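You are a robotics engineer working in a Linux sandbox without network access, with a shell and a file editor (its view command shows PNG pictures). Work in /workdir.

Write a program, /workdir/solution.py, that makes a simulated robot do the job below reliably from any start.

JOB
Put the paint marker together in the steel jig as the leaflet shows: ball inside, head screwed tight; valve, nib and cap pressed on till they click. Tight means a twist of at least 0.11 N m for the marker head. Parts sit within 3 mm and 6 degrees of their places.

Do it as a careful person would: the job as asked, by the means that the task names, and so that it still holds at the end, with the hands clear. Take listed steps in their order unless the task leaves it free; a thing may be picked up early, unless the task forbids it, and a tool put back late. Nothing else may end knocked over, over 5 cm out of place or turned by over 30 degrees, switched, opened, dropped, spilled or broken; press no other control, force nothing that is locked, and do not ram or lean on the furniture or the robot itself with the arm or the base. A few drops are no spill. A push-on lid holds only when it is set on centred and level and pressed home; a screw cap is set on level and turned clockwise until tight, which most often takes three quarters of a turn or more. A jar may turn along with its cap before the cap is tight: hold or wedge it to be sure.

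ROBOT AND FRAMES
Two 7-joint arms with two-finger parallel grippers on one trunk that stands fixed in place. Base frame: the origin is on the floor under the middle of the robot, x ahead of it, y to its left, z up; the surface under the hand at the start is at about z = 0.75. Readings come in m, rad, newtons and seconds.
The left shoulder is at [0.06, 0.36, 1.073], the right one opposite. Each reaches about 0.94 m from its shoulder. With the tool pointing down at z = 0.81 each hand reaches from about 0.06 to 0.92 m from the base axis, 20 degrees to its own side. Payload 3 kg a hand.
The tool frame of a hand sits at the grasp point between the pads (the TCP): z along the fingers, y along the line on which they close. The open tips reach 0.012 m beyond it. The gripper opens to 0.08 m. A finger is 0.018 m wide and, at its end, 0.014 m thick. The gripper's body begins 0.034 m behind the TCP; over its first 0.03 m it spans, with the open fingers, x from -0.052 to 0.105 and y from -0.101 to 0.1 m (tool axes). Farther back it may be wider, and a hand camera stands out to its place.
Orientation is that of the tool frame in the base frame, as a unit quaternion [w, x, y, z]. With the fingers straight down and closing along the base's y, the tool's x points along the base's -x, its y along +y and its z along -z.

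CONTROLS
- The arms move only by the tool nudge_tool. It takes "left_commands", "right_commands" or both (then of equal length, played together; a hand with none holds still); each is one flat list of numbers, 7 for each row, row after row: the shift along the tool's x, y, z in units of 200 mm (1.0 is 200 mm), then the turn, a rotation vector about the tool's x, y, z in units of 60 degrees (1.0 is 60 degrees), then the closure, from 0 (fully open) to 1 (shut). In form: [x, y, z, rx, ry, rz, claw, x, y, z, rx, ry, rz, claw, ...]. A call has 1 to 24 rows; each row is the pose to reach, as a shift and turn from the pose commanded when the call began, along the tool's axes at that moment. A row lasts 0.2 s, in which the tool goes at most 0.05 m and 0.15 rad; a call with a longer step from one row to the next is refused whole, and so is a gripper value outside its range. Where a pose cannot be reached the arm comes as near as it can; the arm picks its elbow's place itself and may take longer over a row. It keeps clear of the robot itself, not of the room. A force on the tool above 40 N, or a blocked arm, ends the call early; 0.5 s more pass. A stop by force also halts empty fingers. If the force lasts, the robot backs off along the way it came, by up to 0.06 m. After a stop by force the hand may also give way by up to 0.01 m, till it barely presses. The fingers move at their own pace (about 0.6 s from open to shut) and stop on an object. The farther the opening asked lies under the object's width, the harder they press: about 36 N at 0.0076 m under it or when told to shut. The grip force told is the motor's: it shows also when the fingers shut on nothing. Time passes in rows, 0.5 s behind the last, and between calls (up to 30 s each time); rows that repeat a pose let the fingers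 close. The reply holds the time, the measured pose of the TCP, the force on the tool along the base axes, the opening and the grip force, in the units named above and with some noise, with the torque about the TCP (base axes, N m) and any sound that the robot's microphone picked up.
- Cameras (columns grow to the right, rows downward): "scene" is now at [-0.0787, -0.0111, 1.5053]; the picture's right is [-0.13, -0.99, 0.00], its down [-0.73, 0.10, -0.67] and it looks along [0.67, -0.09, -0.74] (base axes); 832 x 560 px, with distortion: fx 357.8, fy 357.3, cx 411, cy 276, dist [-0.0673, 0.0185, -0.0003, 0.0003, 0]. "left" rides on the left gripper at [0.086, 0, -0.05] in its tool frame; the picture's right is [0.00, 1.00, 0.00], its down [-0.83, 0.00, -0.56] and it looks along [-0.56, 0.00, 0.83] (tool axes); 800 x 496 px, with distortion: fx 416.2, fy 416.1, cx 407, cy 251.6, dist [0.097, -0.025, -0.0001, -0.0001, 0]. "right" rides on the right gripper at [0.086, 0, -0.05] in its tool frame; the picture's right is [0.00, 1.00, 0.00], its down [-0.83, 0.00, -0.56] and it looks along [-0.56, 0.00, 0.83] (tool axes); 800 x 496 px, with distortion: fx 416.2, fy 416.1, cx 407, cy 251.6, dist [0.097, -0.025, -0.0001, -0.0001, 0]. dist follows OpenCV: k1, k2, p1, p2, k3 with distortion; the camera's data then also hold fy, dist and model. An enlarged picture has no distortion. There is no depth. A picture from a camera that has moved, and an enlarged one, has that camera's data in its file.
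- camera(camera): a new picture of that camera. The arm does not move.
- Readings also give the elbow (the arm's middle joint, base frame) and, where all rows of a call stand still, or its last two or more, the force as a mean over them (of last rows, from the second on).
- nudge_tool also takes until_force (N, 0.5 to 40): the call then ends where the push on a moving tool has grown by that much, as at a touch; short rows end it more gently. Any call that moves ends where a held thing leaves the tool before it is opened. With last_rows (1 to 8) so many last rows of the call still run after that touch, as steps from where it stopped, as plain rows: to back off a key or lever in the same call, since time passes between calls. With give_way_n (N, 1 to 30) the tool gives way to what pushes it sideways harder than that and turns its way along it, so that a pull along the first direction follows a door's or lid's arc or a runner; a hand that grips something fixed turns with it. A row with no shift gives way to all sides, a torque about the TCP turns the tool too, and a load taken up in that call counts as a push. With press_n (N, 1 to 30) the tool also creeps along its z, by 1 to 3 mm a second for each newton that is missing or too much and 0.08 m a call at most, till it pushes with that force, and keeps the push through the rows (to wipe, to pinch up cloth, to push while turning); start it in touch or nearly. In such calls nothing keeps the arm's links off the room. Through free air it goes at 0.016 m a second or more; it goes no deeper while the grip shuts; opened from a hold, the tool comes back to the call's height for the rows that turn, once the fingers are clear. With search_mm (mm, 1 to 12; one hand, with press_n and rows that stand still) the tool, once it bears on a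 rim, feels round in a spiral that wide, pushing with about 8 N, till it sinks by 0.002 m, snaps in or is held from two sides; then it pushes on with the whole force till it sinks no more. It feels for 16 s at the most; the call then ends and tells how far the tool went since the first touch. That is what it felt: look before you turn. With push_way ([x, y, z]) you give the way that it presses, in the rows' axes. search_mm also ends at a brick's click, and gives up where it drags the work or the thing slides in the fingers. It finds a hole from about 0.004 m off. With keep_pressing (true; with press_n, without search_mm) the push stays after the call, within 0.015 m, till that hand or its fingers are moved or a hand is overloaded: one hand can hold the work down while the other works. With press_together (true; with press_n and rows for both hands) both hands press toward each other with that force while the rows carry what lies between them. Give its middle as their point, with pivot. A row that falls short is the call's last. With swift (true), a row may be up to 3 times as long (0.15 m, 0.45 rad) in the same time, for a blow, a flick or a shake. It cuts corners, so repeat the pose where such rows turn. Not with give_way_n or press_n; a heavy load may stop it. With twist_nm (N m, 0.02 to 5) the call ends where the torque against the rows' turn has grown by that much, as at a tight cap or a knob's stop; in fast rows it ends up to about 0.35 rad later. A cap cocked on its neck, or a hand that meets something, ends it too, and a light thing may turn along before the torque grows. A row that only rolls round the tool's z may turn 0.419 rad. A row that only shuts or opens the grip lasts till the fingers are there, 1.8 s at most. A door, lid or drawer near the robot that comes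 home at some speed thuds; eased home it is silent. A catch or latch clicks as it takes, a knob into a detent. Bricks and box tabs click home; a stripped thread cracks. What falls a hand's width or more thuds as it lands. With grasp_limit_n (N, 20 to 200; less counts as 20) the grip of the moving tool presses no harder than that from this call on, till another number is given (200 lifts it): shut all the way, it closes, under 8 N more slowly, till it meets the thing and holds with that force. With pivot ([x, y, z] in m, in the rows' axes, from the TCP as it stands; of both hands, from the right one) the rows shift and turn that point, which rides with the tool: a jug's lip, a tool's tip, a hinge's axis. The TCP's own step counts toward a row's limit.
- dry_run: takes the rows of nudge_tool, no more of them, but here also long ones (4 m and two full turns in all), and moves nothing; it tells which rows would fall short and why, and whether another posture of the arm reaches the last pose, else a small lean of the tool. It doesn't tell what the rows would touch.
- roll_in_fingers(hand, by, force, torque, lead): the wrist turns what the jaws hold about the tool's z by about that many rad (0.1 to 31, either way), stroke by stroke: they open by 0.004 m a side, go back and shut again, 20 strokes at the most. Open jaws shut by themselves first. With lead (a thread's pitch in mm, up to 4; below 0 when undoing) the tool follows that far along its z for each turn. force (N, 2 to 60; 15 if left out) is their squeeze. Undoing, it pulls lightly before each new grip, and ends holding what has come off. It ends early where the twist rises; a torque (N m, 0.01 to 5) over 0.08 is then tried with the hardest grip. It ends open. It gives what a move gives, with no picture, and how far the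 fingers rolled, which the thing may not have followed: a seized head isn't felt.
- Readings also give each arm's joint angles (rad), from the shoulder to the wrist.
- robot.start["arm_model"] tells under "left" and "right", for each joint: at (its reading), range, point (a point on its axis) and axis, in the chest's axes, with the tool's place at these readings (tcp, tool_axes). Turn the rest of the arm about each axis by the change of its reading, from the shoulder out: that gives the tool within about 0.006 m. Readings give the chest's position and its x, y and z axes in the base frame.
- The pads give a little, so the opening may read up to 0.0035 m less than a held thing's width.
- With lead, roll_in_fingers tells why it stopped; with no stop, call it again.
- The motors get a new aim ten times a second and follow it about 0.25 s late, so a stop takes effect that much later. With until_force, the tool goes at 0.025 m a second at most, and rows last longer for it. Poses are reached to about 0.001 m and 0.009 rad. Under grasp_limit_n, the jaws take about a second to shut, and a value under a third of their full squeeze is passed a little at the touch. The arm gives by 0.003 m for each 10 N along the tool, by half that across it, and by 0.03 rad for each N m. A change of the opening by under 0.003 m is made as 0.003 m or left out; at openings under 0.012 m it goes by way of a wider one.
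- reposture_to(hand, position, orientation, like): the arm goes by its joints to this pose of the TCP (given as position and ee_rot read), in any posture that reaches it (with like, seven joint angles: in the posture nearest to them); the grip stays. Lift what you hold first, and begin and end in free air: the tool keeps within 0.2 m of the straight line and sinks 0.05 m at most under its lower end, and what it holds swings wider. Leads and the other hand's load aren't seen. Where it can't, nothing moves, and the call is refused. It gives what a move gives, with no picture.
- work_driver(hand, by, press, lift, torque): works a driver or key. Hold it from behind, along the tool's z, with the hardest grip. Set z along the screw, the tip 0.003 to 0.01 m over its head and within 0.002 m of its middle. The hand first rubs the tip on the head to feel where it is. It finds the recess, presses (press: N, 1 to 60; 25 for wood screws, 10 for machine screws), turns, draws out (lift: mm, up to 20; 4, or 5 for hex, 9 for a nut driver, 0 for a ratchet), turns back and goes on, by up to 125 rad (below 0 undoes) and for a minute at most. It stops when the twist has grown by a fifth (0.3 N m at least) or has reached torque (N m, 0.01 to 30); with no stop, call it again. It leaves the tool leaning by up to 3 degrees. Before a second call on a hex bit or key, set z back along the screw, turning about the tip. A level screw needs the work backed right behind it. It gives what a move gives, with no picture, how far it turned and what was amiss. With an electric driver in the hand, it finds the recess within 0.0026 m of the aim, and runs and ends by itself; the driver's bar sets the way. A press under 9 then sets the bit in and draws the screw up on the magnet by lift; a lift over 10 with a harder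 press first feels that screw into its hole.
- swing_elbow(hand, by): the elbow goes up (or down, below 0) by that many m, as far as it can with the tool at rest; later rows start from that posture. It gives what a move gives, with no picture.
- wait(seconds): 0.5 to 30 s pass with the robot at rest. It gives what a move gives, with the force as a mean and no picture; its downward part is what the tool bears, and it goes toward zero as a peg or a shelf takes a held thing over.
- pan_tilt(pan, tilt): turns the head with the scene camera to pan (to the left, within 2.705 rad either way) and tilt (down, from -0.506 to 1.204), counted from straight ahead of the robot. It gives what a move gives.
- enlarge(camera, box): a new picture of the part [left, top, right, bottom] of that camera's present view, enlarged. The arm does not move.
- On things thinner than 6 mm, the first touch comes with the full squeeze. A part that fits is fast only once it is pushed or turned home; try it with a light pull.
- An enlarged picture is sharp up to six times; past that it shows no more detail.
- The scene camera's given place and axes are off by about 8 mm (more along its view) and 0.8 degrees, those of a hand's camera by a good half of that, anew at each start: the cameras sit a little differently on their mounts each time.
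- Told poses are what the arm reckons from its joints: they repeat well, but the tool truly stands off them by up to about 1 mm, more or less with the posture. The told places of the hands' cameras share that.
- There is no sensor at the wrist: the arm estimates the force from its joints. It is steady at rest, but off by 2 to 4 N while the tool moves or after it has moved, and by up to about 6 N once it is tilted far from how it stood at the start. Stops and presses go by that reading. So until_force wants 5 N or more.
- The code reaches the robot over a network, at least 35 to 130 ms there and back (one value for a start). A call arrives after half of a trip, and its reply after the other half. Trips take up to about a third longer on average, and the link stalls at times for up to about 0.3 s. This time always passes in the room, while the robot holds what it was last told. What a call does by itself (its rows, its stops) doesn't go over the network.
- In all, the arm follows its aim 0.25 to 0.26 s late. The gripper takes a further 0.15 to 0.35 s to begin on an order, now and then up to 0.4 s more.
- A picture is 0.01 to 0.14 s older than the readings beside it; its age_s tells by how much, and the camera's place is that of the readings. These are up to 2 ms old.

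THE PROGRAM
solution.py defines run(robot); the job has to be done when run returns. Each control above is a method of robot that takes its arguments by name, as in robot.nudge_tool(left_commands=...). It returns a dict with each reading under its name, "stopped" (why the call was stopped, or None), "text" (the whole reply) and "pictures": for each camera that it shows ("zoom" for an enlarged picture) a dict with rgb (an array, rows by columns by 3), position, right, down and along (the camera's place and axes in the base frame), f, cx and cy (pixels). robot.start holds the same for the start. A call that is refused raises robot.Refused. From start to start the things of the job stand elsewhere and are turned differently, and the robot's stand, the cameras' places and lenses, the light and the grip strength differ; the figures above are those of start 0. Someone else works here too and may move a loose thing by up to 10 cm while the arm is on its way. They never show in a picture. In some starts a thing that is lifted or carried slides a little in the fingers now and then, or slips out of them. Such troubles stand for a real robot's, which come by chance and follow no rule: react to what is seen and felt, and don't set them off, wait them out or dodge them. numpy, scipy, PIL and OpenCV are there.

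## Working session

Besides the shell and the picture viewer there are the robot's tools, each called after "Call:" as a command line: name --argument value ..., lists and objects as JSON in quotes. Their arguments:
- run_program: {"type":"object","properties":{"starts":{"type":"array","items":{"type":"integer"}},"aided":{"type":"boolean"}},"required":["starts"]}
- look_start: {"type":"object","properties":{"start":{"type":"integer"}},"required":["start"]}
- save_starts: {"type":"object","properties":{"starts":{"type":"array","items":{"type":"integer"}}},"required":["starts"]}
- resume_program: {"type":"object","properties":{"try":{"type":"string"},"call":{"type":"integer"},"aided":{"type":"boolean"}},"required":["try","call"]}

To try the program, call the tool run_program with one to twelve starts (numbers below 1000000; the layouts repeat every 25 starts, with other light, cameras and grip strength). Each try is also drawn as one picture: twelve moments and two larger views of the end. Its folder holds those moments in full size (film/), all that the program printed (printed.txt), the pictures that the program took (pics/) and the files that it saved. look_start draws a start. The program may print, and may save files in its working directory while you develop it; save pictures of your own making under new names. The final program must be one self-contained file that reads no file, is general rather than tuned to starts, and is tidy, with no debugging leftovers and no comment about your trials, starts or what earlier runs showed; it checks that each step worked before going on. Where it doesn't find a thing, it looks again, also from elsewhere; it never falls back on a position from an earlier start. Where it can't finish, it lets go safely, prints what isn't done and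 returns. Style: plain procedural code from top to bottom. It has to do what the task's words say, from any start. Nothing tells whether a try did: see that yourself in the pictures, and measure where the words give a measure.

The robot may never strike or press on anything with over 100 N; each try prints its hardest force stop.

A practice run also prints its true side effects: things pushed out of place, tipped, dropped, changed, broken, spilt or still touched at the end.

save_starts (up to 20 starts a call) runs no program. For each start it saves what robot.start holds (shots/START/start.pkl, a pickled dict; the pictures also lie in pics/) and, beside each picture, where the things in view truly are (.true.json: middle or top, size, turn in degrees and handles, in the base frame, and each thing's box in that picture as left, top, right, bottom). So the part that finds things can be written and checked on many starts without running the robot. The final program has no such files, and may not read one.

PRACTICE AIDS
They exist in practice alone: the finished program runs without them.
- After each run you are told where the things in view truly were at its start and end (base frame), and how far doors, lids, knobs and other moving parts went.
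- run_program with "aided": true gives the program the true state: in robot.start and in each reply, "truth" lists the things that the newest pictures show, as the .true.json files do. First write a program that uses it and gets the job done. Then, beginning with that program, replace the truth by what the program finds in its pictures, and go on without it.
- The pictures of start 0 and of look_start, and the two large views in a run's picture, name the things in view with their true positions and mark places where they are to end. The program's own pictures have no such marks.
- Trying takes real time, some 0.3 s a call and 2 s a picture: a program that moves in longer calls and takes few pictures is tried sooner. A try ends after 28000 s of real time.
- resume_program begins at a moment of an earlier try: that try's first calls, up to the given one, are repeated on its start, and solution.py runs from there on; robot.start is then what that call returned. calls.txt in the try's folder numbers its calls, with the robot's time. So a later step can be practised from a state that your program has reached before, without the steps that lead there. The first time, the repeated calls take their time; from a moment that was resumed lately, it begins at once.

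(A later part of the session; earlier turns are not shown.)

View /workdir/runs/033_start1004/film.png

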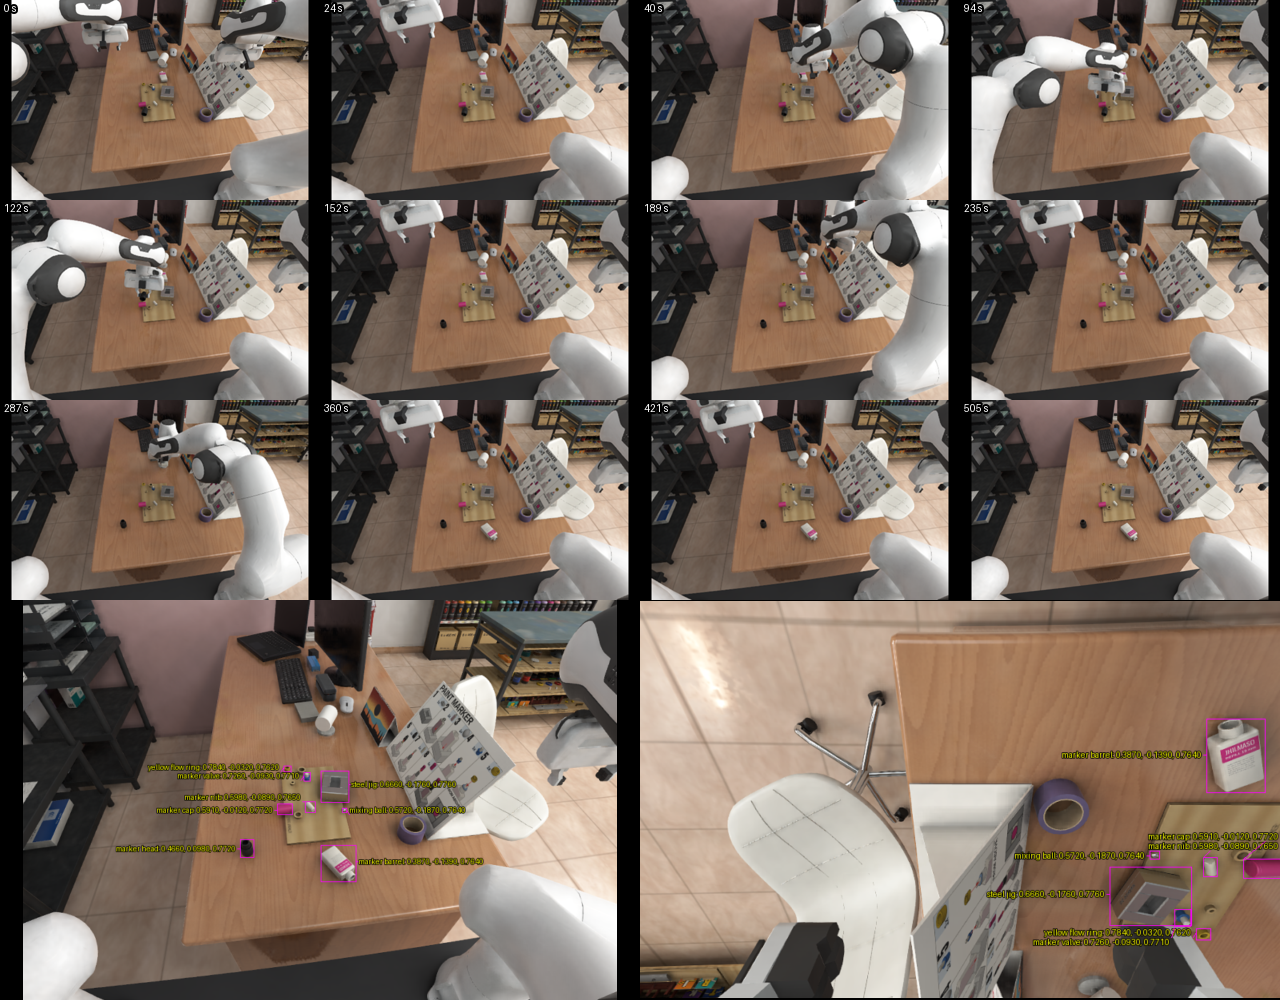

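```bash
cd /workdir && cat p6_job.py
```

```text
# --------------------------------------------------- picking up, setting down

def look_closely(hand, name):
    """Measures a part from the present pose and one beside it, and with it the board and the part's neighbours."""
    here, point = tool(hand), middle(name, state["at"][name])
    beside = here @ shift([[0, 0.055, -0.015], [0, -0.055, -0.015], [0.04, 0, -0.04], [0, 0, -0.06]])
    q, strain = solve(hand, beside, joints(hand), 15)
    gaps = np.minimum(clearance(carried(beside, gripper(0.08)), obstacles()), arm_clearance(hand, q))
    views = []
    for stop in list(beside[np.isfinite(strain) & (gaps > 0.012)][:1]) + [here]:
        follow(hand, [stop])
        views.append(zoom_on(hand, name, point, 12 * MM))
    around = look_at(hand, point + 0.07 * np.array([[1, 1, 0], [1, -1, 0], [-1, 1, 0], [-1, -1, 0]]))
    if around is not None:
        before = state["board"]  #DEV
        state["board"] = fit_board(state["board"], [around], 3 * MM, 0.004)
        dshow(around, [(state["board"], board_edges)], 'board'); print('   board moved', (state["board"] - before)[:2, 3] * 1000)  #DEV
    if not recognise(name, views, point, 12 * MM):
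        return False
    for neighbour in set(state["at"]) - {name, "marker", "jig"}:
        T = state["at"][neighbour]
        if distance(SHAPES[neighbour], apply(inverse(T), point)) < 0.06:
            spot_check(hand, neighbour, T)
    return True


def holds(hand):
    """Whether the hand still has what it took; if not, it opens."""
    if hand in state["held"] and state["reply"]["stopped"]:
        set_fingers(hand, 0)
    if hand in state["held"] and width(hand) < 4 * MM:
        print("The %s slipped out of the fingers." % state["held"].pop(hand)[0])
        set_fingers(hand, 0.08)
    return hand in state["held"]


def approach(name, chooser):
    """Brings a hand before a part, in the way that the chooser likes best after a close look; returns that way."""
    way = chooser(name)
    for look in range(4):
        if way is None:
            return None
        hand = way["hand"]
        print(name, chooser.__name__, hand, way.get('kind'), '%.2f' % way['total'])  #DEV
        park(other(hand))
        set_fingers(hand, 0.08)
        if not (travel(hand, way["pose"] @ shift(-STAND_OFF * UP), way["q"]) and look_closely(hand, name)):
            state["failed"].append(way["pose"])
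            return None
        way = chooser(name)
        if way is not None and way["hand"] == hand:
            before = way["pose"] @ shift(-STAND_OFF * UP)
            print('   then', way.get('kind'), '%.2f' % way['total'])  #DEV
            if gap_angle(tool(hand), before) < 20:
                return way if follow(hand, [before]) else None
            if look > 1:
                return way if travel(hand, before, way["q"]) else None
    return None


def reach_down(way):
    """Sets the fingers and takes them the rest of the way; True if they get there."""
    hand = way["hand"]
    set_fingers(hand, way["opening"])
    return follow(hand, [way["pose"] @ shift(-0.04 * UP)], 0.015) and creep(hand, way["pose"]) < 3 * MM


def take(name, chooser):
    """Grips a part and lifts it; returns the way in which it is held, or None."""
    way = approach(name, chooser)
    if way is None:
        return None
    hand = way["hand"]
    if reach_down(way):
        set_fingers(hand, 0)
        dsay('gripped', hand); print('   goal', way['pose'][:3, 3] * 1000, 'span %.1f' % (way['span'] * 1000))  #DEV
        if -4.5 * MM < width(hand) - way["span"] < 2 * MM:
            part = state["at"].pop(name) @ way["approach"] @ inverse(way["grasp"])
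            in_hand = inverse(tool(hand)) @ part
            in_hand[1, 3] = inverse(way["grasp"])[1, 3]
            state["held"][hand] = (name, in_hand)
            follow(hand, [shift(0.045 * UP) @ tool(hand)], 0.012)
            if holds(hand):
                return way
    dsay('NOT TAKEN', hand)  #DEV
    state["failed"].append(way["pose"])
    set_fingers(hand, max(way["opening"], width(hand) + 4 * MM))
    follow(hand, [shift(0.02 * UP) @ way["pose"] @ shift(-0.05 * UP)], 0.015)
    return None


def push_aside(name):
    way = approach(name, choose_push)
    if way is None:
        return
    hand = way["hand"]
    if reach_down(way):
        short = creep(hand, shift(way["sweep"]) @ way["pose"], 12)
        print('NOTE pushed', way['sweep'] * 1000, 'short %.1f' % (short * 1000))  #DEV
        state["at"][name] = shift(max(0, 0.9 - short / PUSH_LENGTH) * way["sweep"]) @ state["at"][name]
        follow(hand, [shift(-0.07 * way["sweep"]) @ tool(hand)], 2 * MM)
    follow(hand, [tool(hand) @ shift(-0.06 * UP)], 0.012)


def let_go(hand, way):
    """Opens the fingers a little and draws them back from what they held."""
    state["held"].pop(hand, None)
    set_fingers(hand, max(way["opening"], width(hand) + 7 * MM))
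    follow(hand, [tool(hand)] * 3 + [tool(hand) @ shift(-0.06 * UP)], 0.012)
    set_fingers(hand, 0.08)


def in_its_turn(name, T, chooser):
    """The chooser's way for a part at that pose, once the parts before it have gone into the marker."""
    present, earlier = state["at"], list(HOLD)[:list(HOLD).index(name)]
    state["at"] = {part: U for part, U in present.items() if part not in earlier} | {name: T}
    if earlier:
        state["at"].setdefault("marker", seat("barrel", 0))
    model_marker(earlier)
    way = chooser(name)
    state["at"] = present
    model_marker(state["done"])
    return way


def set_down(way):
    """Sets the held part down in a free place, best so that it can be fitted from there, or else where it lay."""
    hand = way["hand"]
    name, in_hand = state["held"][hand]
    options = placings(name, way)
    for option in options[:24:4]:
        option["cost"] += (in_its_turn(name, settled(name, option["part"]), choose) or {"total": 20})["total"] - 30
    options.sort(key=lambda option: option["cost"])
    goals = [(option["part"] @ inverse(in_hand), option["q"]) for option in options[:5]]
    park(other(hand))
    for goal, q in goals + [(way["pose"], way["q"])]:
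        print('   set down', name, middle(name, goal @ in_hand) * 1000, (goal @ in_hand)[:3, 2])  #DEV
        if not holds(hand) or travel(hand, shift(0.05 * UP) @ goal, q):
            break
    if holds(hand):
        lowest = apply(held_pose(hand), surface(SHAPES[name]))[:, 2].min()
        creep(hand, shift((TABLE_Z - 3 * MM - lowest) * UP) @ tool(hand))
        dsay('down', hand); print('   goal', goal[:3, 3] * 1000)  #DEV
        state["at"][name] = settled(name, held_pose(hand))
        let_go(hand, way)


def move_aside(name):
    way = take(name, choose_loose)
    if way is not None:
        set_down(way)


def in_the_way(name):
    """A loose part that has to go, alone or with one more, for this one to be picked up; None if there is none."""
    present, point = state["at"], middle(name, state["at"][name])
    others = sorted(set(present) - {name, "jig", "marker"},
                    key=lambda part: np.linalg.norm(middle(part, present[part]) - point))
    for group in [*itertools.combinations(others, 1), *itertools.combinations(others[:3], 2)]:
        state["at"] = {part: T for part, T in present.items() if part not in group}
        helps = any(way["cost"] < 6 for way in pickings(name, loose_grasps(name, 0)))
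        state["at"] = present
        for neighbour in group:
            if helps and choose_loose(neighbour) is not None:
                return neighbour
    return None


def make_room(name):
    """Moves a part that can't be fitted from where it lies, or a neighbour in its way, or else pushes it clear."""
    mover = name if choose_loose(name) is not None else in_the_way(name)
    if mover is None:
        push_aside(name)
    else:
        move_aside(mover)


# ----------------------------------------------------------------- fitting

CLICKING = ("valve", "nib", "cap")
FIRM_PUSH = 31.0
TIGHT = 0.22
PITCH = 2.0


def ease_off(hand, axis, rest):
    for _ in range(4):
        push = (force(hand) - rest) @ axis
        if push > 3:
            nudge(hand, [shift(0.35 * MM * push * axis) @ tool(hand)] * 3)


def insert(hand):
    """Lowers the held part along the axis in small steps, giving way to what guides it.

    True if it clicked, or came to rest no higher than it should.
    """
    name = state["held"][hand][0]
    axes, rest, clicks = seat(name, 0)[:3, :3], force(hand), state["clicks"]
    aim, near = np.zeros(2), landing(name) + (5 if name == "ring" else 3.5)
    for _ in range(70):
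        push, place = (force(hand) - rest) @ axes, offset(hand)
        print('         %.1f %.1f %.1f  F %.0f %.0f %.1f' % (*place, *push))  #DEV
        limit = 9.0 if place[2] > near else FIRM_PUSH if name in CLICKING else 5.0
        if state["clicks"] > clicks or push[2] > limit or place[2] < landing(name) - (0 if name == "ball" else 9):
            break
        sideways = np.linalg.norm(push[:2])
        if push[2] < 3 and sideways < 3:
            aside = 0.5 * (aim - place[:2])
        else:
            aside = 0.25 * max(0.0, sideways - 1.5) * unit(push[:2])
            aim = place[:2] + aside
        stopped = nudge(hand, [shift(axes @ np.r_[aside, -2.0] * MM) @ tool(hand)] * 3)["stopped"]
        if stopped or not holds(hand):
            break
    if hand not in state["held"]:
        return False
    depth = offset(hand)[2]
    ease_off(hand, axes[:, 2], rest)
    return state["clicks"] > clicks or (depth <= near and (name == "ball" or depth > landing(name) - 9))


def feel_for_hole(hand):
    """Feels round from where the held part bears on a rim, and takes where it sinks in for the axis."""
    name = state["held"][hand][0]
    down = -seat(name, 0)[:3, 2] @ tool(hand)[:3, :3]
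    nudge(hand, [tool(hand)] * 3, press_n=8, search_mm=4, push_way=down.tolist())
    if holds(hand):
        astray = seat(name, 0)[:3, :2] @ offset(hand)[:2] * MM
        state["held"][hand] = (name, inverse(tool(hand)) @ shift(-astray) @ held_pose(hand))
        nudge(hand, [tool(hand) @ shift(-2 * MM * down)] * 3)


def fit(name, way):
    """Carries the held part to the marker, lines it up and lowers it in; True if it went in and was let go."""
    hand = way["hand"]
    cost, above, q = fittings(name, way, [hand])[hand]
    if not (np.isfinite(cost) and travel(hand, above, q) and holds(hand)):
        return False
    watched = name != "ball" and watch(other(hand), lined_up(hand, MOUTH[name] + 5))
    print('   watched', watched)  #DEV
    for attempt in range(3):
        for height in (6, 3):
            if not (holds(hand) and measure(hand, watched)):
                return False
            move_exactly(hand, lined_up(hand, MOUTH[name] + height), 0.005, until_force=8)
        went_in = holds(hand) and insert(hand)
        if not went_in and attempt > 0 and holds(hand) and offset(hand)[2] > landing(name):
            feel_for_hole(hand)
            went_in = holds(hand) and insert(hand)
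        if went_in:
            let_go(hand, way)
            return True
        print('   JAM')  #DEV
        if holds(hand):
            follow(hand, [shift((MOUTH[name] + 8 - offset(hand)[2]) * MM * seat(name, 0)[:3, 2]) @ tool(hand)], 0.005)
    return False


def over_marker(height, by_camera=False):
    """Brings a hand, or its camera, over the marker, pointing down its axis.

    Returns the hand and its pose for going on to that height (mm).
    """
    poses = seat("marker", height) @ pose(about("z", np.arange(0, 360, 15.0)) @ DOWN, [0, 0, 0])
    options = []
    for hand in HANDS:
        frame = inverse(state["camera"][hand]["mount"]) if by_camera else np.eye(4)
        goals, before = poses @ frame, poses @ shift(-STAND_OFF * UP) @ frame
        cost, q = arm_cost(hand, goals, before)
        cost += 0.3 * np.abs(q[:, 6] - state["arm"][hand]["range"][6].mean())
        options += [(cost[k], hand, goals[k], before[k], q[k]) for k in np.argsort(cost)[:2] if np.isfinite(cost[k])]
    for _, hand, goal, before, q in sorted(options, key=lambda option: option[0]):
        park(other(hand))
        set_fingers(hand, 0.08)
        if travel(hand, before, q):
            return hand, goal
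    return None, None


def seen_from_above(hand, goal):
    """Corrects the marker's pose, and the tool's goal with it, by the hand's view of it."""
    before, points = state["at"]["marker"], surface(SHAPES["marker"])
    view = look_at(hand, apply(before, points[points[:, 2] > 0.08]), 0.015)
    T, support = refine("marker", before, [view], 3 * MM, 2.5 * MM, 0.008)
    dshow(view, [(T, edges_of('marker'))], 'above'); print('   above %.2f' % support, (apply(T, 0.12 * UP) - apply(before, 0.12 * UP)) * 1000)  #DEV
    state["at"]["marker"] = T if support > 0.3 else before
    return state["at"]["marker"] @ inverse(before) @ goal


def ball_inside():
    """Whether a look down the neck shows the ball, as a light disc on the barrel's dark floor."""
    hand = over_marker(170, by_camera=True)[0]
    if hand is None:
        return False
    circle = about("z", np.arange(0, 360, 15.0))[:, :, 0]
    view = look_at(hand, apply(seat("marker", 99), 0.011 * circle))
    light = np.log(cv2.GaussianBlur(view["rgb"].mean(2), (0, 0), 2) + 0.016)
    centres = grid(np.arange(-6, 7), np.arange(-6, 7), [0], 0)[:, None, :3]
    inner, outer = (sample(light, project(view, apply(seat("marker", 10), centres + radius * MM * circle)))
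                    for radius in (4.8, 8))
    dshow(view, [], 'neck'); print('NOTE neck %.2f' % (inner - outer).mean(1).max())  #DEV
    return (inner - outer).mean(1).max() > 0.3


def press_home(name):
    """Pushes a part that sits on the marker home with the fingertips; True if it clicks or is as deep as it goes."""
    top = HOME[name] + HEIGHT[name] / MM + 12.3
    hand, goal = over_marker(top)
    if hand is None:
        return False
    goal, clicks = seen_from_above(hand, goal), state["clicks"]
    set_fingers(hand, 0)
    follow(hand, [goal @ shift(-0.03 * UP)], 0.015)
    rest = force(hand)
    creep(hand, goal)
    for _ in range(16):
        if state["clicks"] == clicks and (rest - force(hand)) @ goal[:3, 2] < FIRM_PUSH:
            nudge(hand, [tool(hand) @ shift(1.5 * MM * UP)] * 3)
            dsay('press', hand)  #DEV
    short = (goal[:3, 3] - tool(hand)[:3, 3]) @ goal[:3, 2]
    follow(hand, [goal @ shift(-STAND_OFF * UP)], 0.01)
    set_fingers(hand, 0.08)
    return state["clicks"] > clicks or abs(short) < 2.5 * MM


def screw_tight():
    """Turns the head down its thread; True if it goes a good way and then twice meets the twist asked for.

    A head that binds early is undone again, so that it can settle level.
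    """
    hand, goal = over_marker(landing("head") + 24)
    if hand is None:
        return False
    goal = seen_from_above(hand, goal)
    set_fingers(hand, 0.043)
    stops = 0
    if follow(hand, [goal @ shift(-0.04 * UP)], 0.015) and creep(hand, goal) < 3 * MM:
        for _ in range(6):
            reply = order("roll_in_fingers", hand=hand, by=14, force=15, torque=TIGHT, lead=PITCH)
            dsay('rolled', hand)  #DEV
            rolled = reply.get("fingers rolled", 0.0)
            state["rolled"] += rolled
            twisted = "twist" in (reply["stopped"] or "")
            stops = stops * (rolled < 0.6) + 1 if twisted else 0
            if stops == 2:
                break
    cocked = stops == 2 and state["rolled"] < 0.6 * 2 * np.pi * THREAD_LENGTH / PITCH
    cocked = cocked or state.pop('inject', False)  #DEV
    if cocked:
        reply = order("roll_in_fingers", hand=hand, by=-state["rolled"] - 1.5, force=30, lead=-PITCH)
        state["rolled"] = max(0.0, state["rolled"] + reply.get("fingers rolled", 0.0))
    set_fingers(hand, 0.048)
    follow(hand, [tool(hand) @ shift(-STAND_OFF * UP)], 0.015)
    return stops == 2 and not cocked


# ------------------------------------------------------------------ the job

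STEPS = {"barrel": "barrel set in the jig", "ball": "ball put in the barrel", "valve": "valve pressed on",
         "ring": "ring put on the valve", "head": "head screwed tight", "nib": "nib pressed in",
         "cap": "cap pressed on"}


def inspect(name):
    """Looks at a part from close above it; True if it is there."""
    point = middle(name, state["at"][name])
    poses = shift(point) @ pose(about("z", np.arange(-60, 61, 30.0)) @ DOWN, [0, 0, 0])
    for height, hand in itertools.product((0.17, 0.24), sorted(HANDS, key=lambda hand: -SIDE[hand] * point[1])):
        poses[:, 2, 3] = TABLE_Z + height
        q, cost = solve(hand, poses)
        cost += 0.1 * np.abs(np.arange(-2, 3)) + penalty(clearance(carried(poses, gripper(0.08)), obstacles()) - 0.03)
        k = np.argmin(cost)
        if np.isfinite(cost[k]) and park(other(hand)) and travel(hand, poses[k], q[k]) and look_closely(hand, name):
            return True
    return False


def take_stock(names):
    """Looks where these parts and the jig are now; False if the jig is not to be found."""
    jig = state["at"].get("jig")
    if "jig" in survey(names + ["jig"]):
        return False
    if state["at"]["jig"] is not jig:
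        if "marker" in state["at"]:
            state["at"]["marker"] = seat("barrel", 0)
        inspect("jig")
        print('NOTE jig', derr('jig', state['at']['jig']))  #DEV
        if "marker" in state["at"]:
            state["at"]["marker"] = seat("barrel", 0)
    return True


def about_to_roll_off(name):
    """Whether a round part lies on the board with its side over the board's edge."""
    T = inverse(state["board"]) @ state["at"][name]
    centre, radius = middle(name, T), SHAPES[name][0]["profile"][:, 0].max()
    sides = centre + np.outer((-1, 1), unit(np.cross(T[:3, 2], UP))) * (radius + 1 * MM)
    return abs(T[2, 2]) < 0.1 and centre[2] > radius + 4 * MM and off_axis(ON_BOARD[0][1][0], sides).max() > 0


def badly_placed(name):
    """Whether a part may roll off the board, or no hand could pick it up with the marker standing in the jig."""
    return name in state["at"] and (name in ("head", "nib", "cap") and about_to_roll_off(name) or not any(
        in_its_turn(name, state["at"][name], chooser) for chooser in (choose, choose_loose)))


def is_on(name):
    """Whether a look from above shows the part on the marker, or in it."""
    if name == "ball":
        return ball_inside()
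    hand = over_marker(landing(name) + HEIGHT[name] / MM + 12)[0]
    return hand is not None and shows_on_marker(name, hand)


def expect_on(name, on):
    """Reckons with the marker as it is with that part on it, or without."""
    model_marker(state["done"] + [name] * on)
    if on:
        state["at"].setdefault("marker", seat("barrel", 0))
    elif name == "barrel":
        state["at"].pop("marker", None)


def put_on(name, choosy):
    """Takes a part that lies about and sets it on the marker; True if it is seen there afterwards.

    One that lies so that it can't be fitted (or, if choosy, only awkwardly) is just moved to a better place.
    """
    expect_on(name, False)
    direct = choose(name)
    if direct is None or (choosy and direct["total"] > 4):
        loose = choose_loose(name)
        if direct is None and loose is None:
            inspect(name)
            direct = choose(name)
        if direct is None or (loose is not None and loose["total"] < direct["total"] - 0.5):
            make_room(name)
            return False
    way = take(name, choose)
    if way is None:
        return False
    hand, fitted = way["hand"], fit(name, way)
    if holds(hand):
        set_down(way)
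        return False
    expect_on(name, True)
    return fitted and (name != "ball" and shows_on_marker(name, hand) or is_on(name))


def mount(name):
    """Does one step of the leaflet, starting afresh from a look round whenever something goes amiss."""
    misses = 0
    for attempt in range(12):
        clicks = state["clicks"]
        if misses > 2 or not take_stock(list(STEPS)[len(state["done"]):]):
            return False
        if name in state["at"]:
            if not put_on(name, attempt == 0):
                continue
        else:
            expect_on(name, True)
            if not is_on(name):
                misses += 1
                continue
        if name == "head":
            if screw_tight():
                return True
        elif name not in CLICKING or state["clicks"] > clicks or press_home(name):
            return True
    return False


def assemble():
    for hand in HANDS:
        calibrate(hand, state["robot"].start["pictures"][hand], tool(hand))
    if not take_stock(list(STEPS)):
        return
    save('s0')  #DEV
    for name in list(STEPS)[1:]:
        for _ in range(4):
            if not badly_placed(name):
                break
            print('SHUT IN', name)  #DEV
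            if choose_loose(name) is None:
                inspect(name)
            make_room(name)
            if not take_stock(list(STEPS)):
                return
    for name in STEPS:
        if not mount(name):
            return
        state["done"].append(name)
        model_marker(state["done"])
        save(name)  #DEV


def run(robot):
    state.update(robot=robot, reply=robot.start, closure=dict.fromkeys(HANDS, 0.0), camera={}, board=None,
                 at={}, held={}, failed=[], done=[], clicks=0, rolled=0.0)
    state['truth'] = {t['name']: t for t in robot.start.get('truth', [])}  #DEV
    load_arms(robot.start)
    assemble()
    for hand in HANDS:
        park(hand)
    left = [text for name, text in STEPS.items() if name not in state["done"]]
    print("Not done: " + ", ".join(left) + "." if left else "The marker is put together.")
```

```bash
cd /workdir && sed -n 150,340p runs/033_start1004/calls.txt | awk '{printf "%s:%s:%s  ", $1,$2,substr($4,1,3)} END{print ""}'; ls runs/033_start1004/pics | tail -130 | grep png | tr '\n' ' '; cat mont.py
```

```text
150:257.6:rep  151:259.6:nud  152:259.7:enl  153:260.9:nud  154:261.0:enl  155:261.1:enl  156:267.2:nud  157:268.4:nud  158:269.8:nud  159:274.6:nud  160:275.7:nud  161:276.7:nud  162:278.4:nud  163:279.2:nud  164:280.8:nud  165:286.8:nud  166:289.2:nud  167:290.3:rep  168:293.7:nud  169:294.7:rep  170:298.9:nud  171:299.8:rep  172:301.6:nud  173:306.4:nud  174:308.5:nud  175:309.5:nud  176:311.1:nud  177:313.6:nud  178:314.9:nud  179:316.5:rep  180:318.2:rep  181:319.6:rep  182:321.2:rep  183:322.7:rep  184:324.9:rep  185:326.4:nud  186:326.5:enl  187:326.9:enl  188:328.0:enl  189:328.6:enl  190:329.5:enl  191:329.9:enl  192:330.4:enl  193:331.2:enl  194:333.8:nud  195:335.5:rep  196:339.2:nud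  197:340.8:rep  198:342.4:rep  199:343.2:nud  200:343.3:enl  201:343.7:enl  202:344.8:enl  203:345.3:enl  204:346.2:enl  205:346.6:enl  206:347.1:enl  207:347.9:enl  208:350.4:nud  209:352.7:rep  210:356.4:nud  211:358.0:rep  212:360.4:rep  213:361.2:nud  214:361.3:enl  215:361.7:enl  216:362.8:enl  217:363.4:enl  218:364.4:enl  219:364.8:enl  220:365.2:enl  221:366.0:enl  222:368.5:nud  223:370.0:rep  224:373.7:nud  225:375.4:rep  226:376.9:rep  227:377.7:nud  228:377.8:enl  229:378.2:enl  230:379.5:enl  231:380.1:enl  232:381.1:enl  233:381.5:enl  234:381.9:enl  235:382.5:enl  236:384.9:nud  237:387.2:rep  238:391.7:nud  239:393.3:rep  240:394.9:rep  241:395.7:nud  242:395.8:enl  243:396.2:enl  244:397.5:enl  245:398.1:enl  246:399.1:enl  247:399.4:enl  248:399.9:enl  249:400.8:enl  250:404.1:nud  251:405.6:rep  252:409.3:nud  253:411.1:rep  254:412.7:rep  255:413.5:nud  256:413.6:enl  257:414.0:enl  258:415.1:enl  259:415.6:enl  260:416.5:enl  261:417.0:enl  262:417.5:enl  263:418.3:enl  264:421.4:nud  265:423.0:rep  266:426.7:nud  267:428.3:rep  268:429.9:rep  269:430.7:nud  270:430.8:enl  271:431.2:enl  272:432.4:enl  273:433.0:enl  274:434.2:enl  275:434.7:enl  276:435.3:enl  277:436.1:enl  278:439.1:nud  279:440.6:rep  280:444.3:nud  281:445.9:rep  282:447.5:rep  283:448.3:nud  284:448.4:enl  285:448.8:enl  286:449.9:enl  287:450.4:enl  288:451.1:enl  289:451.6:enl  290:452.0:enl  291:452.7:enl  292:455.6:nud  293:457.4:rep  294:461.1:nud  295:462.8:rep  296:464.5:rep  297:465.3:nud  298:465.4:enl  299:465.9:enl  300:467.3:enl  301:468.0:enl  302:468.9:enl  303:469.5:enl  304:470.4:enl  305:471.3:enl  306:474.3:nud  307:475.9:rep  308:479.6:nud  309:481.2:rep  310:482.9:rep  311:483.7:nud  312:483.8:enl  313:484.2:enl  314:485.3:enl  315:485.8:enl  316:486.8:enl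  317:487.3:enl  318:487.9:enl  319:488.7:enl  320:492.1:nud  321:493.6:rep  322:497.3:nud  323:499.1:rep  324:501.5:rep  325:503.8:rep  326:505.4:rep  
239_zoom.png 248_zoom.png 249_zoom.png 250_zoom.png 251_zoom.png 252_zoom.png 253_zoom.png 254_zoom.png 255_zoom.png 263_zoom.png 264_zoom.png 265_zoom.png 267_zoom.png 268_zoom.png 269_zoom.png 270_zoom.png 271_zoom.png 279_zoom.png 280_zoom.png 281_zoom.png 282_zoom.png 283_zoom.png 284_zoom.png 285_zoom.png 287_zoom.png 295_zoom.png 296_zoom.png 297_zoom.png 298_zoom.png 299_zoom.png 300_zoom.png 301_zoom.png 302_zoom.png 311_zoom.png 312_zoom.png 313_zoom.png 314_zoom.png 315_zoom.png 316_zoom.png 317_zoom.png 318_zoom.png 327_zoom.png 328_zoom.png 329_zoom.png 330_zoom.png 331_zoom.png 332_zoom.png 333_zoom.png 334_zoom.png 342_zoom.png 343_zoom.png 344_zoom.png 345_zoom.png 347_zoom.png 348_zoom.png 349_zoom.png 350_zoom.png 358_zoom.png 359_zoom.png 360_zoom.png 361_zoom.png 362_zoom.png 363_zoom.png 364_zoom.png 365_zoom.png import sys, cv2, numpy as np
def mont(files, out, cols=2, scale=1.0):
    ims=[cv2.imread(f) if isinstance(f,str) else f for f in files]
    ims=[cv2.resize(i,None,fx=scale,fy=scale,interpolation=cv2.INTER_AREA if scale<1 else cv2.INTER_CUBIC) for i in ims]
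    h=max(i.shape[0] for i in ims); w=max(i.shape[1] for i in ims)
    rows=(len(ims)+cols-1)//cols
    M=np.zeros((rows*h,cols*w,3),np.uint8)
    for k,i in enumerate(ims):
        M[(k//cols)*h:(k//cols)*h+i.shape[0],(k%cols)*w:(k%cols)*w+i.shape[1]]=i
    cv2.imwrite(out,M)
if __name__=='__main__':
    mont(sys.argv[4:],sys.argv[1],int(sys.argv[2]),float(sys.argv[3]))
```

```bash
cd /workdir && cat p2d_find.py p2c_tones.py; cat offl.py; cat t43.py
```

```text
# ----------------------------------------------------------- finding parts

TABLE_Z = 0.75
BOARD_Z = 0.758
BALL_GLINT = [sphere(4.5, "pale", lift=8.6)]
JIG_TOP = [solid([(0, 35.9), (0.01, 35.9), (0.01, 36), (0, 36)], "pale", half=(49.5, 39.5))]
LOOKS = dict(SHAPES, ball=BALL_GLINT, jig=JIG_TOP)
HEIGHT = {name: max(body["profile"][-1, 1] for body in shape) for name, shape in SHAPES.items()}
LYING = [(90, 0), (74, 0), (106, 0), (0, 0), (180, 0)]
RESTS = {
    "jig": [(0, 0)], "barrel": [(0, 0), (90, 0), (90, 90)], "ball": [(0, 0)],
    "valve": [(0, 0), (76, 0), (115, 0), (180, 0)], "ring": [(0, 0), (32, 0), (90, 0)],
    "head": LYING, "nib": LYING, "cap": LYING,
}


def surface(shape):
    return np.vstack([body["rings"].reshape(-1, 3) for body in shape])


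def middle(name, T):
    return apply(T, HEIGHT[name] / 2 * UP)


def jig_edges(T, view, reach):
    """The jig's top has 2 mm chamfers: two lines each in a close fit, their middle in a rough one."""
    lines = []
    for inset in (0, 2) if reach < 1.2 * MM else (1,):
        x, y, z = 23.5 + inset, 14.5 + inset, 34 + inset
        lines += rectangle(50 - inset, 40 - inset, z) + rectangle(x, y, z)
        lines += [[[a * x, b * 17, z], [a * x, b * 37, z]] for a in (-1, 1) for b in (-1, 1) if inset]
    points, along, outward, _ = segments(np.array(lines) * MM, 2 * MM)
    rim = (np.abs(points[:, :2]) > [48.9 * MM, 38.9 * MM]) & (np.abs(along[:, :2]) < 0.5)
    outward[:, :2] = rim * np.sign(points[:, :2])
    return points, along, outward, np.where(rim.any(1), "pale", "")


def label_edges(eye):
    """The border of the pink label on the side of the barrel that faces the eye."""
    side = np.sign(eye[1])
    lines = np.array(rectangle(20.7, 11, 14))[:, :, [0, 2, 1]] * [1, side, 1] + [0, 0, 65.35]
    points, along = segments(lines * MM, 1.5 * MM)[:2]
    seen = unit(eye - points)[:, 1] * side > 0.2
    return points[seen], along[seen], (points - points.mean(0))[seen], np.full(seen.sum(), "pink")


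def edges_of(name):
    def edges(T, view, reach):
        eye = apply(inverse(T), view["eye"][:3, 3])
        found = outline(LOOKS[name], eye, reach < 0.65 * MM)
        if name in ("barrel", "marker"):
            found = [np.concatenate(pair) for pair in zip(found, label_edges(eye))]
        return [column[found[0][:, 2] > 0.04] for column in found] if name == "marker" else found
    return jig_edges if name == "jig" else edges


def on_level(view, pixel, z):
    way = ray(view, pixel)
    return view["eye"][:3, 3] + way * ((z - view["eye"][2, 3]) / np.minimum(way[..., 2], -0.05))[..., None]


def floor_seen(name, view, pixel):
    """The height of what a part at that pixel lies on: the board, or the jig if it has fallen beside the barrel."""
    if name != "jig" and "jig" in state["at"] and "marker" in state["at"]:
        top = state["at"]["jig"] @ shift(HEIGHT["jig"] * UP)
        if off_axis(SHAPES["jig"][0], apply(inverse(top), on_level(view, pixel, top[2, 3]))) < 0:
            return top[2, 3] + 3 * MM
    return BOARD_Z


def paint(shape, T, view, size):
    """Draws which of the shape's bodies each pixel shows (0: none)."""
    canvas = np.zeros(size, np.uint8)
    pieces = [(number, apply(T, body["rings"][k:k + 2].reshape(-1, 3))) for number, body in enumerate(shape, 1)
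              for k in range(len(body["rings"]) - 1) if body["profile"][k + 1, 1] > body["profile"][k, 1]]
    for number, points in sorted(pieces, key=lambda piece: -np.linalg.norm(piece[1].mean(0) - view["eye"][:3, 3])):
        border = cv2.convexHull(np.round(16 * project(view, points)).astype(np.int32))
        cv2.fillConvexPoly(canvas, border, number, cv2.LINE_8, 4)
    return canvas


def guesses(name, view, pixel, play):
    """Resting poses of a part within play (m) of a pixel, best match of its colours first."""
    shape, grain = LOOKS[name], (1.6 if name in ("jig", "barrel") else 0.55) * MM
    size = np.linalg.norm(surface(SHAPES[name]) - HEIGHT[name] / 2 * UP, axis=1).max() + 8 * grain
    floor = floor_seen(name, view, pixel)
    far = np.linalg.norm(on_level(view, pixel, floor + 0.015) - view["eye"][:3, 3])
    small = {"eye": pose(swing(view["eye"][:3, 2], ray(view, pixel)) @ view["eye"][:3, :3], view["eye"][:3, 3]),
             "f": far / grain}
    inner, outer = int(1.15 * size / grain), int((1.15 * size + play) / grain) + 1
    window = dict(small, centre=np.array([outer, outer], float))
    cells = np.stack(np.meshgrid(*[np.arange(2 * outer + 1)] * 2), -1)
    source = project(view, small["eye"][:3, 3] + ray(window, cells))
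    known = in_sight(view, source)
    maps = [np.where(known, sample(cv2.GaussianBlur(tone(view, body["tone"]), (0, 0), 0.4 * view["f"] / small["f"]),
                                   source), np.float32(0.2)) for body in shape]
    results = []
    for tilt, roll in RESTS[name]:
        round_about = tilt % 180 == 0 and name not in ("jig", "barrel")
        for yaw in [0] if round_about else range(0, 180 if tilt == 0 else 360, 10 if name == "jig" else 15):
            R = about("z", yaw) @ about("y", tilt) @ about("z", roll)
            centre = R @ (HEIGHT[name] / 2 * UP)
            level = floor - 3 * MM + centre[2] - (surface(SHAPES[name]) @ R[2]).min()
            T = pose(R, on_level(view, pixel, level) - centre)
            canvas = paint(shape, T, dict(small, centre=np.array([inner, inner], float)), (2 * inner + 1,) * 2)
            band = (cv2.dilate(canvas, cv2.getStructuringElement(cv2.MORPH_ELLIPSE, (11, 11))) > 0) & (canvas == 0)
            score = sum(cv2.matchTemplate(seen, ((canvas == number) / np.sum(canvas > 0)).astype(np.float32),
                                          cv2.TM_CCORR) for number, seen in enumerate(maps, 1))
            score -= cv2.matchTemplate(maps[0], (band / band.sum()).astype(np.float32), cv2.TM_CCORR)
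            _, best, _, place = cv2.minMaxLoc(score)
            results.append((best, pose(R, on_level(window, np.add(place, inner), level) - centre)))
    return sorted(results, key=lambda result: -result[0])


def flipped(name, T):
    return T @ pose(about("x", 180.0), HEIGHT[name] * UP)


def refine(name, T, views, first=3 * MM, stray=0.01, turning=0.25):
    """Fits a part's pose to the pictures, from a guess that is good to about first."""
    last = {"ball": 1.0, "jig": 0.7}.get(name, 0.5) * MM
    reaches = list(np.geomspace(max(first, last), last, 5)) + [last]
    return fit_edges(edges_of(name), T, views, reaches, (stray,) * 3 + (1e-4 if name == "ball" else turning,) * 3)


def evidence(name, T, view):
    """How many of a part's edge points the picture bears out, less a share for each that it should show."""
    off, weight = find_edges(view, T, edges_of(name)(T, view, 0.5 * MM), 0.5 * MM)[2:4]
    return np.sum(weight * np.exp(-0.5 * (off / (0.28 * MM)) ** 2) - 0.2)


def likeness(name, T, view, surroundings=True):
    """How well the colours in a part's outline, and those round it, bear it out, from -1 to 1."""
    canvas = paint(LOOKS[name], T, view, view["free"].shape)
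    border = (8 if name in ("jig", "barrel") else 2.8) * MM * view["f"] / np.linalg.norm(T[:3, 3] - view["eye"][:3, 3])
    away = cv2.distanceTransform(np.uint8(canvas == 0), cv2.DIST_L2, 3)
    inside, band = (canvas > 0) & (view["free"] > 0.5), (away > 0) & (away < border) & (view["free"] > 0.5)
    if inside.sum() < 50 or band.sum() < 50:
        return 0.0
    maps = np.array([tone(view, body["tone"]) for body in LOOKS[name]])
    return np.choose(canvas[inside] - 1, maps[:, inside]).mean() - surroundings * maps[0, band].mean()


# ----------------------------------------------------------------- colours

def soft(value, blur):
    return np.clip(0.5 + value / (2 * blur), 0, 1).astype(np.float32)


def tone(view, name):
    """For each pixel, how much it looks like that material, from 0 to 1."""
    tones = view["tones"]
    if not tones:
        red, green, blue = cv2.split(np.log(cv2.GaussianBlur(view["rgb"], (0, 0), 1.0) + 0.016))
        a, b = red - green, green - blue
        light = (red + green + blue) / 3 - np.log(0.45)
        tint = np.abs(a) + np.abs(b)
        tones["pink"] = soft(a - b - 0.9, 0.3)
        tones["blue"] = soft(-a - b - 0.35, 0.15)
        tones["yellow"] = soft(b - 0.5 * a - 0.5, 0.12)
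        tones["pale"] = soft(0.24 - tint, 0.1) * soft(light + 0.35, 0.15)
        tones["dark"] = soft(0.3 - tint, 0.12) * soft(-0.25 - light, 0.15)
        tones["print"] = np.minimum(tones["pale"] + soft(a - b - 0.3, 0.2) * soft(0.05 - b, 0.05), 1)
        tones["board"] = soft(b - a - 0.05, 0.04) * soft(a + b - 0.3, 0.08)
    return tones[name]


def make_view(rgb, eye, f, centre, free):
    """A picture made ready for measuring, with the wood brought to a set brightness."""
    logs = np.log(rgb[::4, ::4][free[::4, ::4] > 0.5] + 0.016)
    wood = (logs[:, 0] - logs[:, 2] > 0.35) & (logs[:, 1] - logs[:, 2] > 0.12) & (logs[:, 1] - logs[:, 2] < 0.5)
    level = np.exp(np.median(logs[wood].mean(1))) if wood.sum() > 0.05 * len(wood) else 0.45
    return {"rgb": (rgb * np.clip(0.45 / level, 0.5, 2.0)).astype(np.float32), "eye": eye, "f": f,
            "centre": np.array(centre, float), "free": free, "tones": {}, "smooth": {}}
import glob
for _f in ['p1_core.py','p2a_shapes.py','p2b_models.py','p2c_tones.py','p2_edges.py','p2d_find.py','p3_robot.py']+['p4_plan.py','p5_search.py','p5_fit.py','p6_job.py']+['dev_common.py']: exec(compile(open(_f).read(),_f,'exec'))
from mont import mont
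def offline(pk):
    state['failed']=[]; state.update(pickle.load(open(pk,'rb')))
    rep={}
    for h in HANDS:
        G=pose(DOWN,[0.26,0.5*SIDE[h],1.15]); rep[h+'_joint angles']=solve(h,G[None])[0][0]; rep[h+'_position']=G[:3,3]; rep[h+'_ee_rot']=[0,0,1,0]; rep[h+'_grip_width']=0.08
    state['reply']=rep
def why(name,top=3):
    T=state['at'][name]; rows=[]
    names=['board','n1','n2','n3','leaf','tape','cam','cal','wall']+list(state['at'])
    ways=grasps(name,HOLD[name],LEANS,2.8*MM); pk=pickings(name,ways)
    print('  ',name,middle(name,T)*1000,'ax',T[:3,2],'picks',len(pk),{(w['hand'][0],w['kind'][1],w['kind'][3]) for w in pk})
    for w in ways if not pk else ():
        P=T@w['grasp']
        if P[2,2]<-0.55 and abs(P[2,1])<0.55:
            b=np.concatenate([carried((P@shift(-k*UP))[None],gripper(w['opening'])) for k in (0,0.008,0.02,0.04)],1)
            g0=clearance(b,[])[0]; g=[g0]+[clearance(b,[o])[0] for o in obstacles(name)]
            rows.append((min(g),w['kind'],[((['table']+names)[i],round(float(x)*1000,1)) for i,x in enumerate(g) if x<0.003 and (i==0 or x<g0)]))
    for r in sorted(rows,key=lambda r:-r[0])[:top]: print('      ',r[1:])
def truthful():
    state['board']=shift(state['truth'][FULL['board']]['centre'][:2]+[0.75])
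    for n,T in state['at'].items():
        c=np.array(state['truth'][FULL[n]]['centre']); T=shift(c-middle(n,T))@T; state['at'][n]=rested(n,T,T[:3,3]+0.1*UP)
def loadview(f):
    p=pickle.load(open(f,'rb'))
    v=dict(rgb=cv2.imdecode(p['rgb'],1).astype(np.float32)/170,eye=p['eye'],f=p['f'],centre=p['centre'],free=cv2.imdecode(p['free'],0).astype(np.float32),tones={},smooth={})
    return v,p
shown=[]
def dshow(v,items,tag):
    im=np.clip(v['rgb'][...,::-1]*255,0,255).astype(np.uint8).copy(); im[v['free']<0.5]//=2
    for T,ed in items:
        e=ed(T,v,0.0005)
        for u,t in zip(project(v,apply(T,e[0])),e[3]):
            if abs(u).max()<5000: cv2.circle(im,tuple(int(x) for x in np.round(u*8)),8,(0,255,0) if t else (0,0,255),-1,cv2.LINE_AA,3)
    cv2.putText(im,tag,(5,20),0,0.7,(255,255,0),2); shown.append(im)
def offline_v(f,done=None):
    import os
    offline(os.path.dirname(f)+'/s0.pkl'); v,p=loadview(f)
    state.update(at=p['at'],held=p['held'],board=p['board'],truth=p.get('truth'))
    state['done']=list(HOLD)[:done or 0]
    if done: model_marker(state['done'])
    return v,p
def show(out='tmp/m.png',cols=2,scale=0.7):
    for i,im in enumerate(shown): cv2.imwrite('tmp/_s%02d.png'%i,im)
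    mont(['tmp/_s%02d.png'%i for i in range(len(shown))],out,cols,scale); shown.clear()
def setq(h,q):
    T=forward(h,q[None])[0][0]; x,y,z,ww=Rotation.from_matrix(T[:3,:3]).as_quat()
    state['reply'].update({h+'_joint angles':q,h+'_position':T[:3,3],h+'_ee_rot':[ww,x,y,z]})
def sett(h,T,w=None):
    setq(h,solve(h,T[None])[0][0])
    if w is not None: state['reply'][h+'_grip_width']=w
exec(open('offl.py').read())
import sys
def tiles(d,k0):
    F=[f for f in sorted(glob.glob(d+'/v*_tile.pkl'))][k0:k0+4]
    v,p=offline_v(F[0],done=2 if k0 else 0); 
    if state['board'] is None: offline(d+'/s0.pkl'); state['at']={n:T for n,T in state['at'].items() if n in('jig','barrel','head','cap')}
    V=[loadview(f)[0] for f in F]; c=np.array(p['truth'][FULL['valve']]['centre'])
    S=spots('valve',V); print(d[-8:],[('%.2f'%s,int(1000*np.linalg.norm(middle('valve',T)-c))) for s,T in S[:4]],flush=True)
    return V,S
V,S=tiles('runs/032_start289',4)
for d in sorted(glob.glob('runs/030_start*')): tiles(d,0)
```

```bash
cd /workdir && P=runs/033_start1004/pics; ls $P | grep png | tr '\n' ' ' | cut -c1-1500; echo; python3 mont.py tmp/m.png 4 0.5 $(ls $P/*.png | sort | awk -F/ '{n=substr($4,1,3)+0; if (n>=180 && n<=240) print}' | head -24)
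```

```text
000_left.png 000_right.png 000_scene.png 002_zoom.png 004_zoom.png 006_zoom.png 010_zoom.png 012_zoom.png 014_zoom.png 022_zoom.png 023_zoom.png 024_zoom.png 025_zoom.png 026_zoom.png 027_zoom.png 028_zoom.png 030_zoom.png 031_zoom.png 032_zoom.png 033_zoom.png 035_zoom.png 045_zoom.png 047_zoom.png 048_zoom.png 061_zoom.png 063_zoom.png 064_zoom.png 065_zoom.png 098_zoom.png 099_zoom.png 101_zoom.png 102_zoom.png 103_zoom.png 104_zoom.png 105_zoom.png 106_zoom.png 110_zoom.png 111_zoom.png 112_zoom.png 113_zoom.png 114_zoom.png 115_zoom.png 116_zoom.png 117_zoom.png 129_zoom.png 131_zoom.png 132_zoom.png 155_zoom.png 156_zoom.png 157_zoom.png 158_zoom.png 159_zoom.png 160_zoom.png 162_zoom.png 163_zoom.png 164_zoom.png 165_zoom.png 166_zoom.png 167_zoom.png 178_zoom.png 180_zoom.png 181_zoom.png 216_zoom.png 217_zoom.png 218_zoom.png 219_zoom.png 220_zoom.png 221_zoom.png 222_zoom.png 223_zoom.png 232_zoom.png 233_zoom.png 234_zoom.png 235_zoom.png 236_zoom.png 237_zoom.png 238_zoom.png 239_zoom.png 248_zoom.png 249_zoom.png 250_zoom.png 251_zoom.png 252_zoom.png 253_zoom.png 254_zoom.png 255_zoom.png 263_zoom.png 264_zoom.png 265_zoom.png 267_zoom.png 268_zoom.png 269_zoom.png 270_zoom.png 271_zoom.png 279_zoom.png 280_zoom.png 281_zoom.png 282_zoom.png 283_zoom.png 284_zoom.png 285_zoom.png 287_zoom.png 295_zoom.png 296_zoom.png 297_zoom.png 298_zoom.png 299_zoom.png 300_zoom.png 301_zoom.png 302_zoom.png 311_zoom.png 312_zoom.png 313_zoom.png 314_zoom.png 315_zoom.png 316
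```

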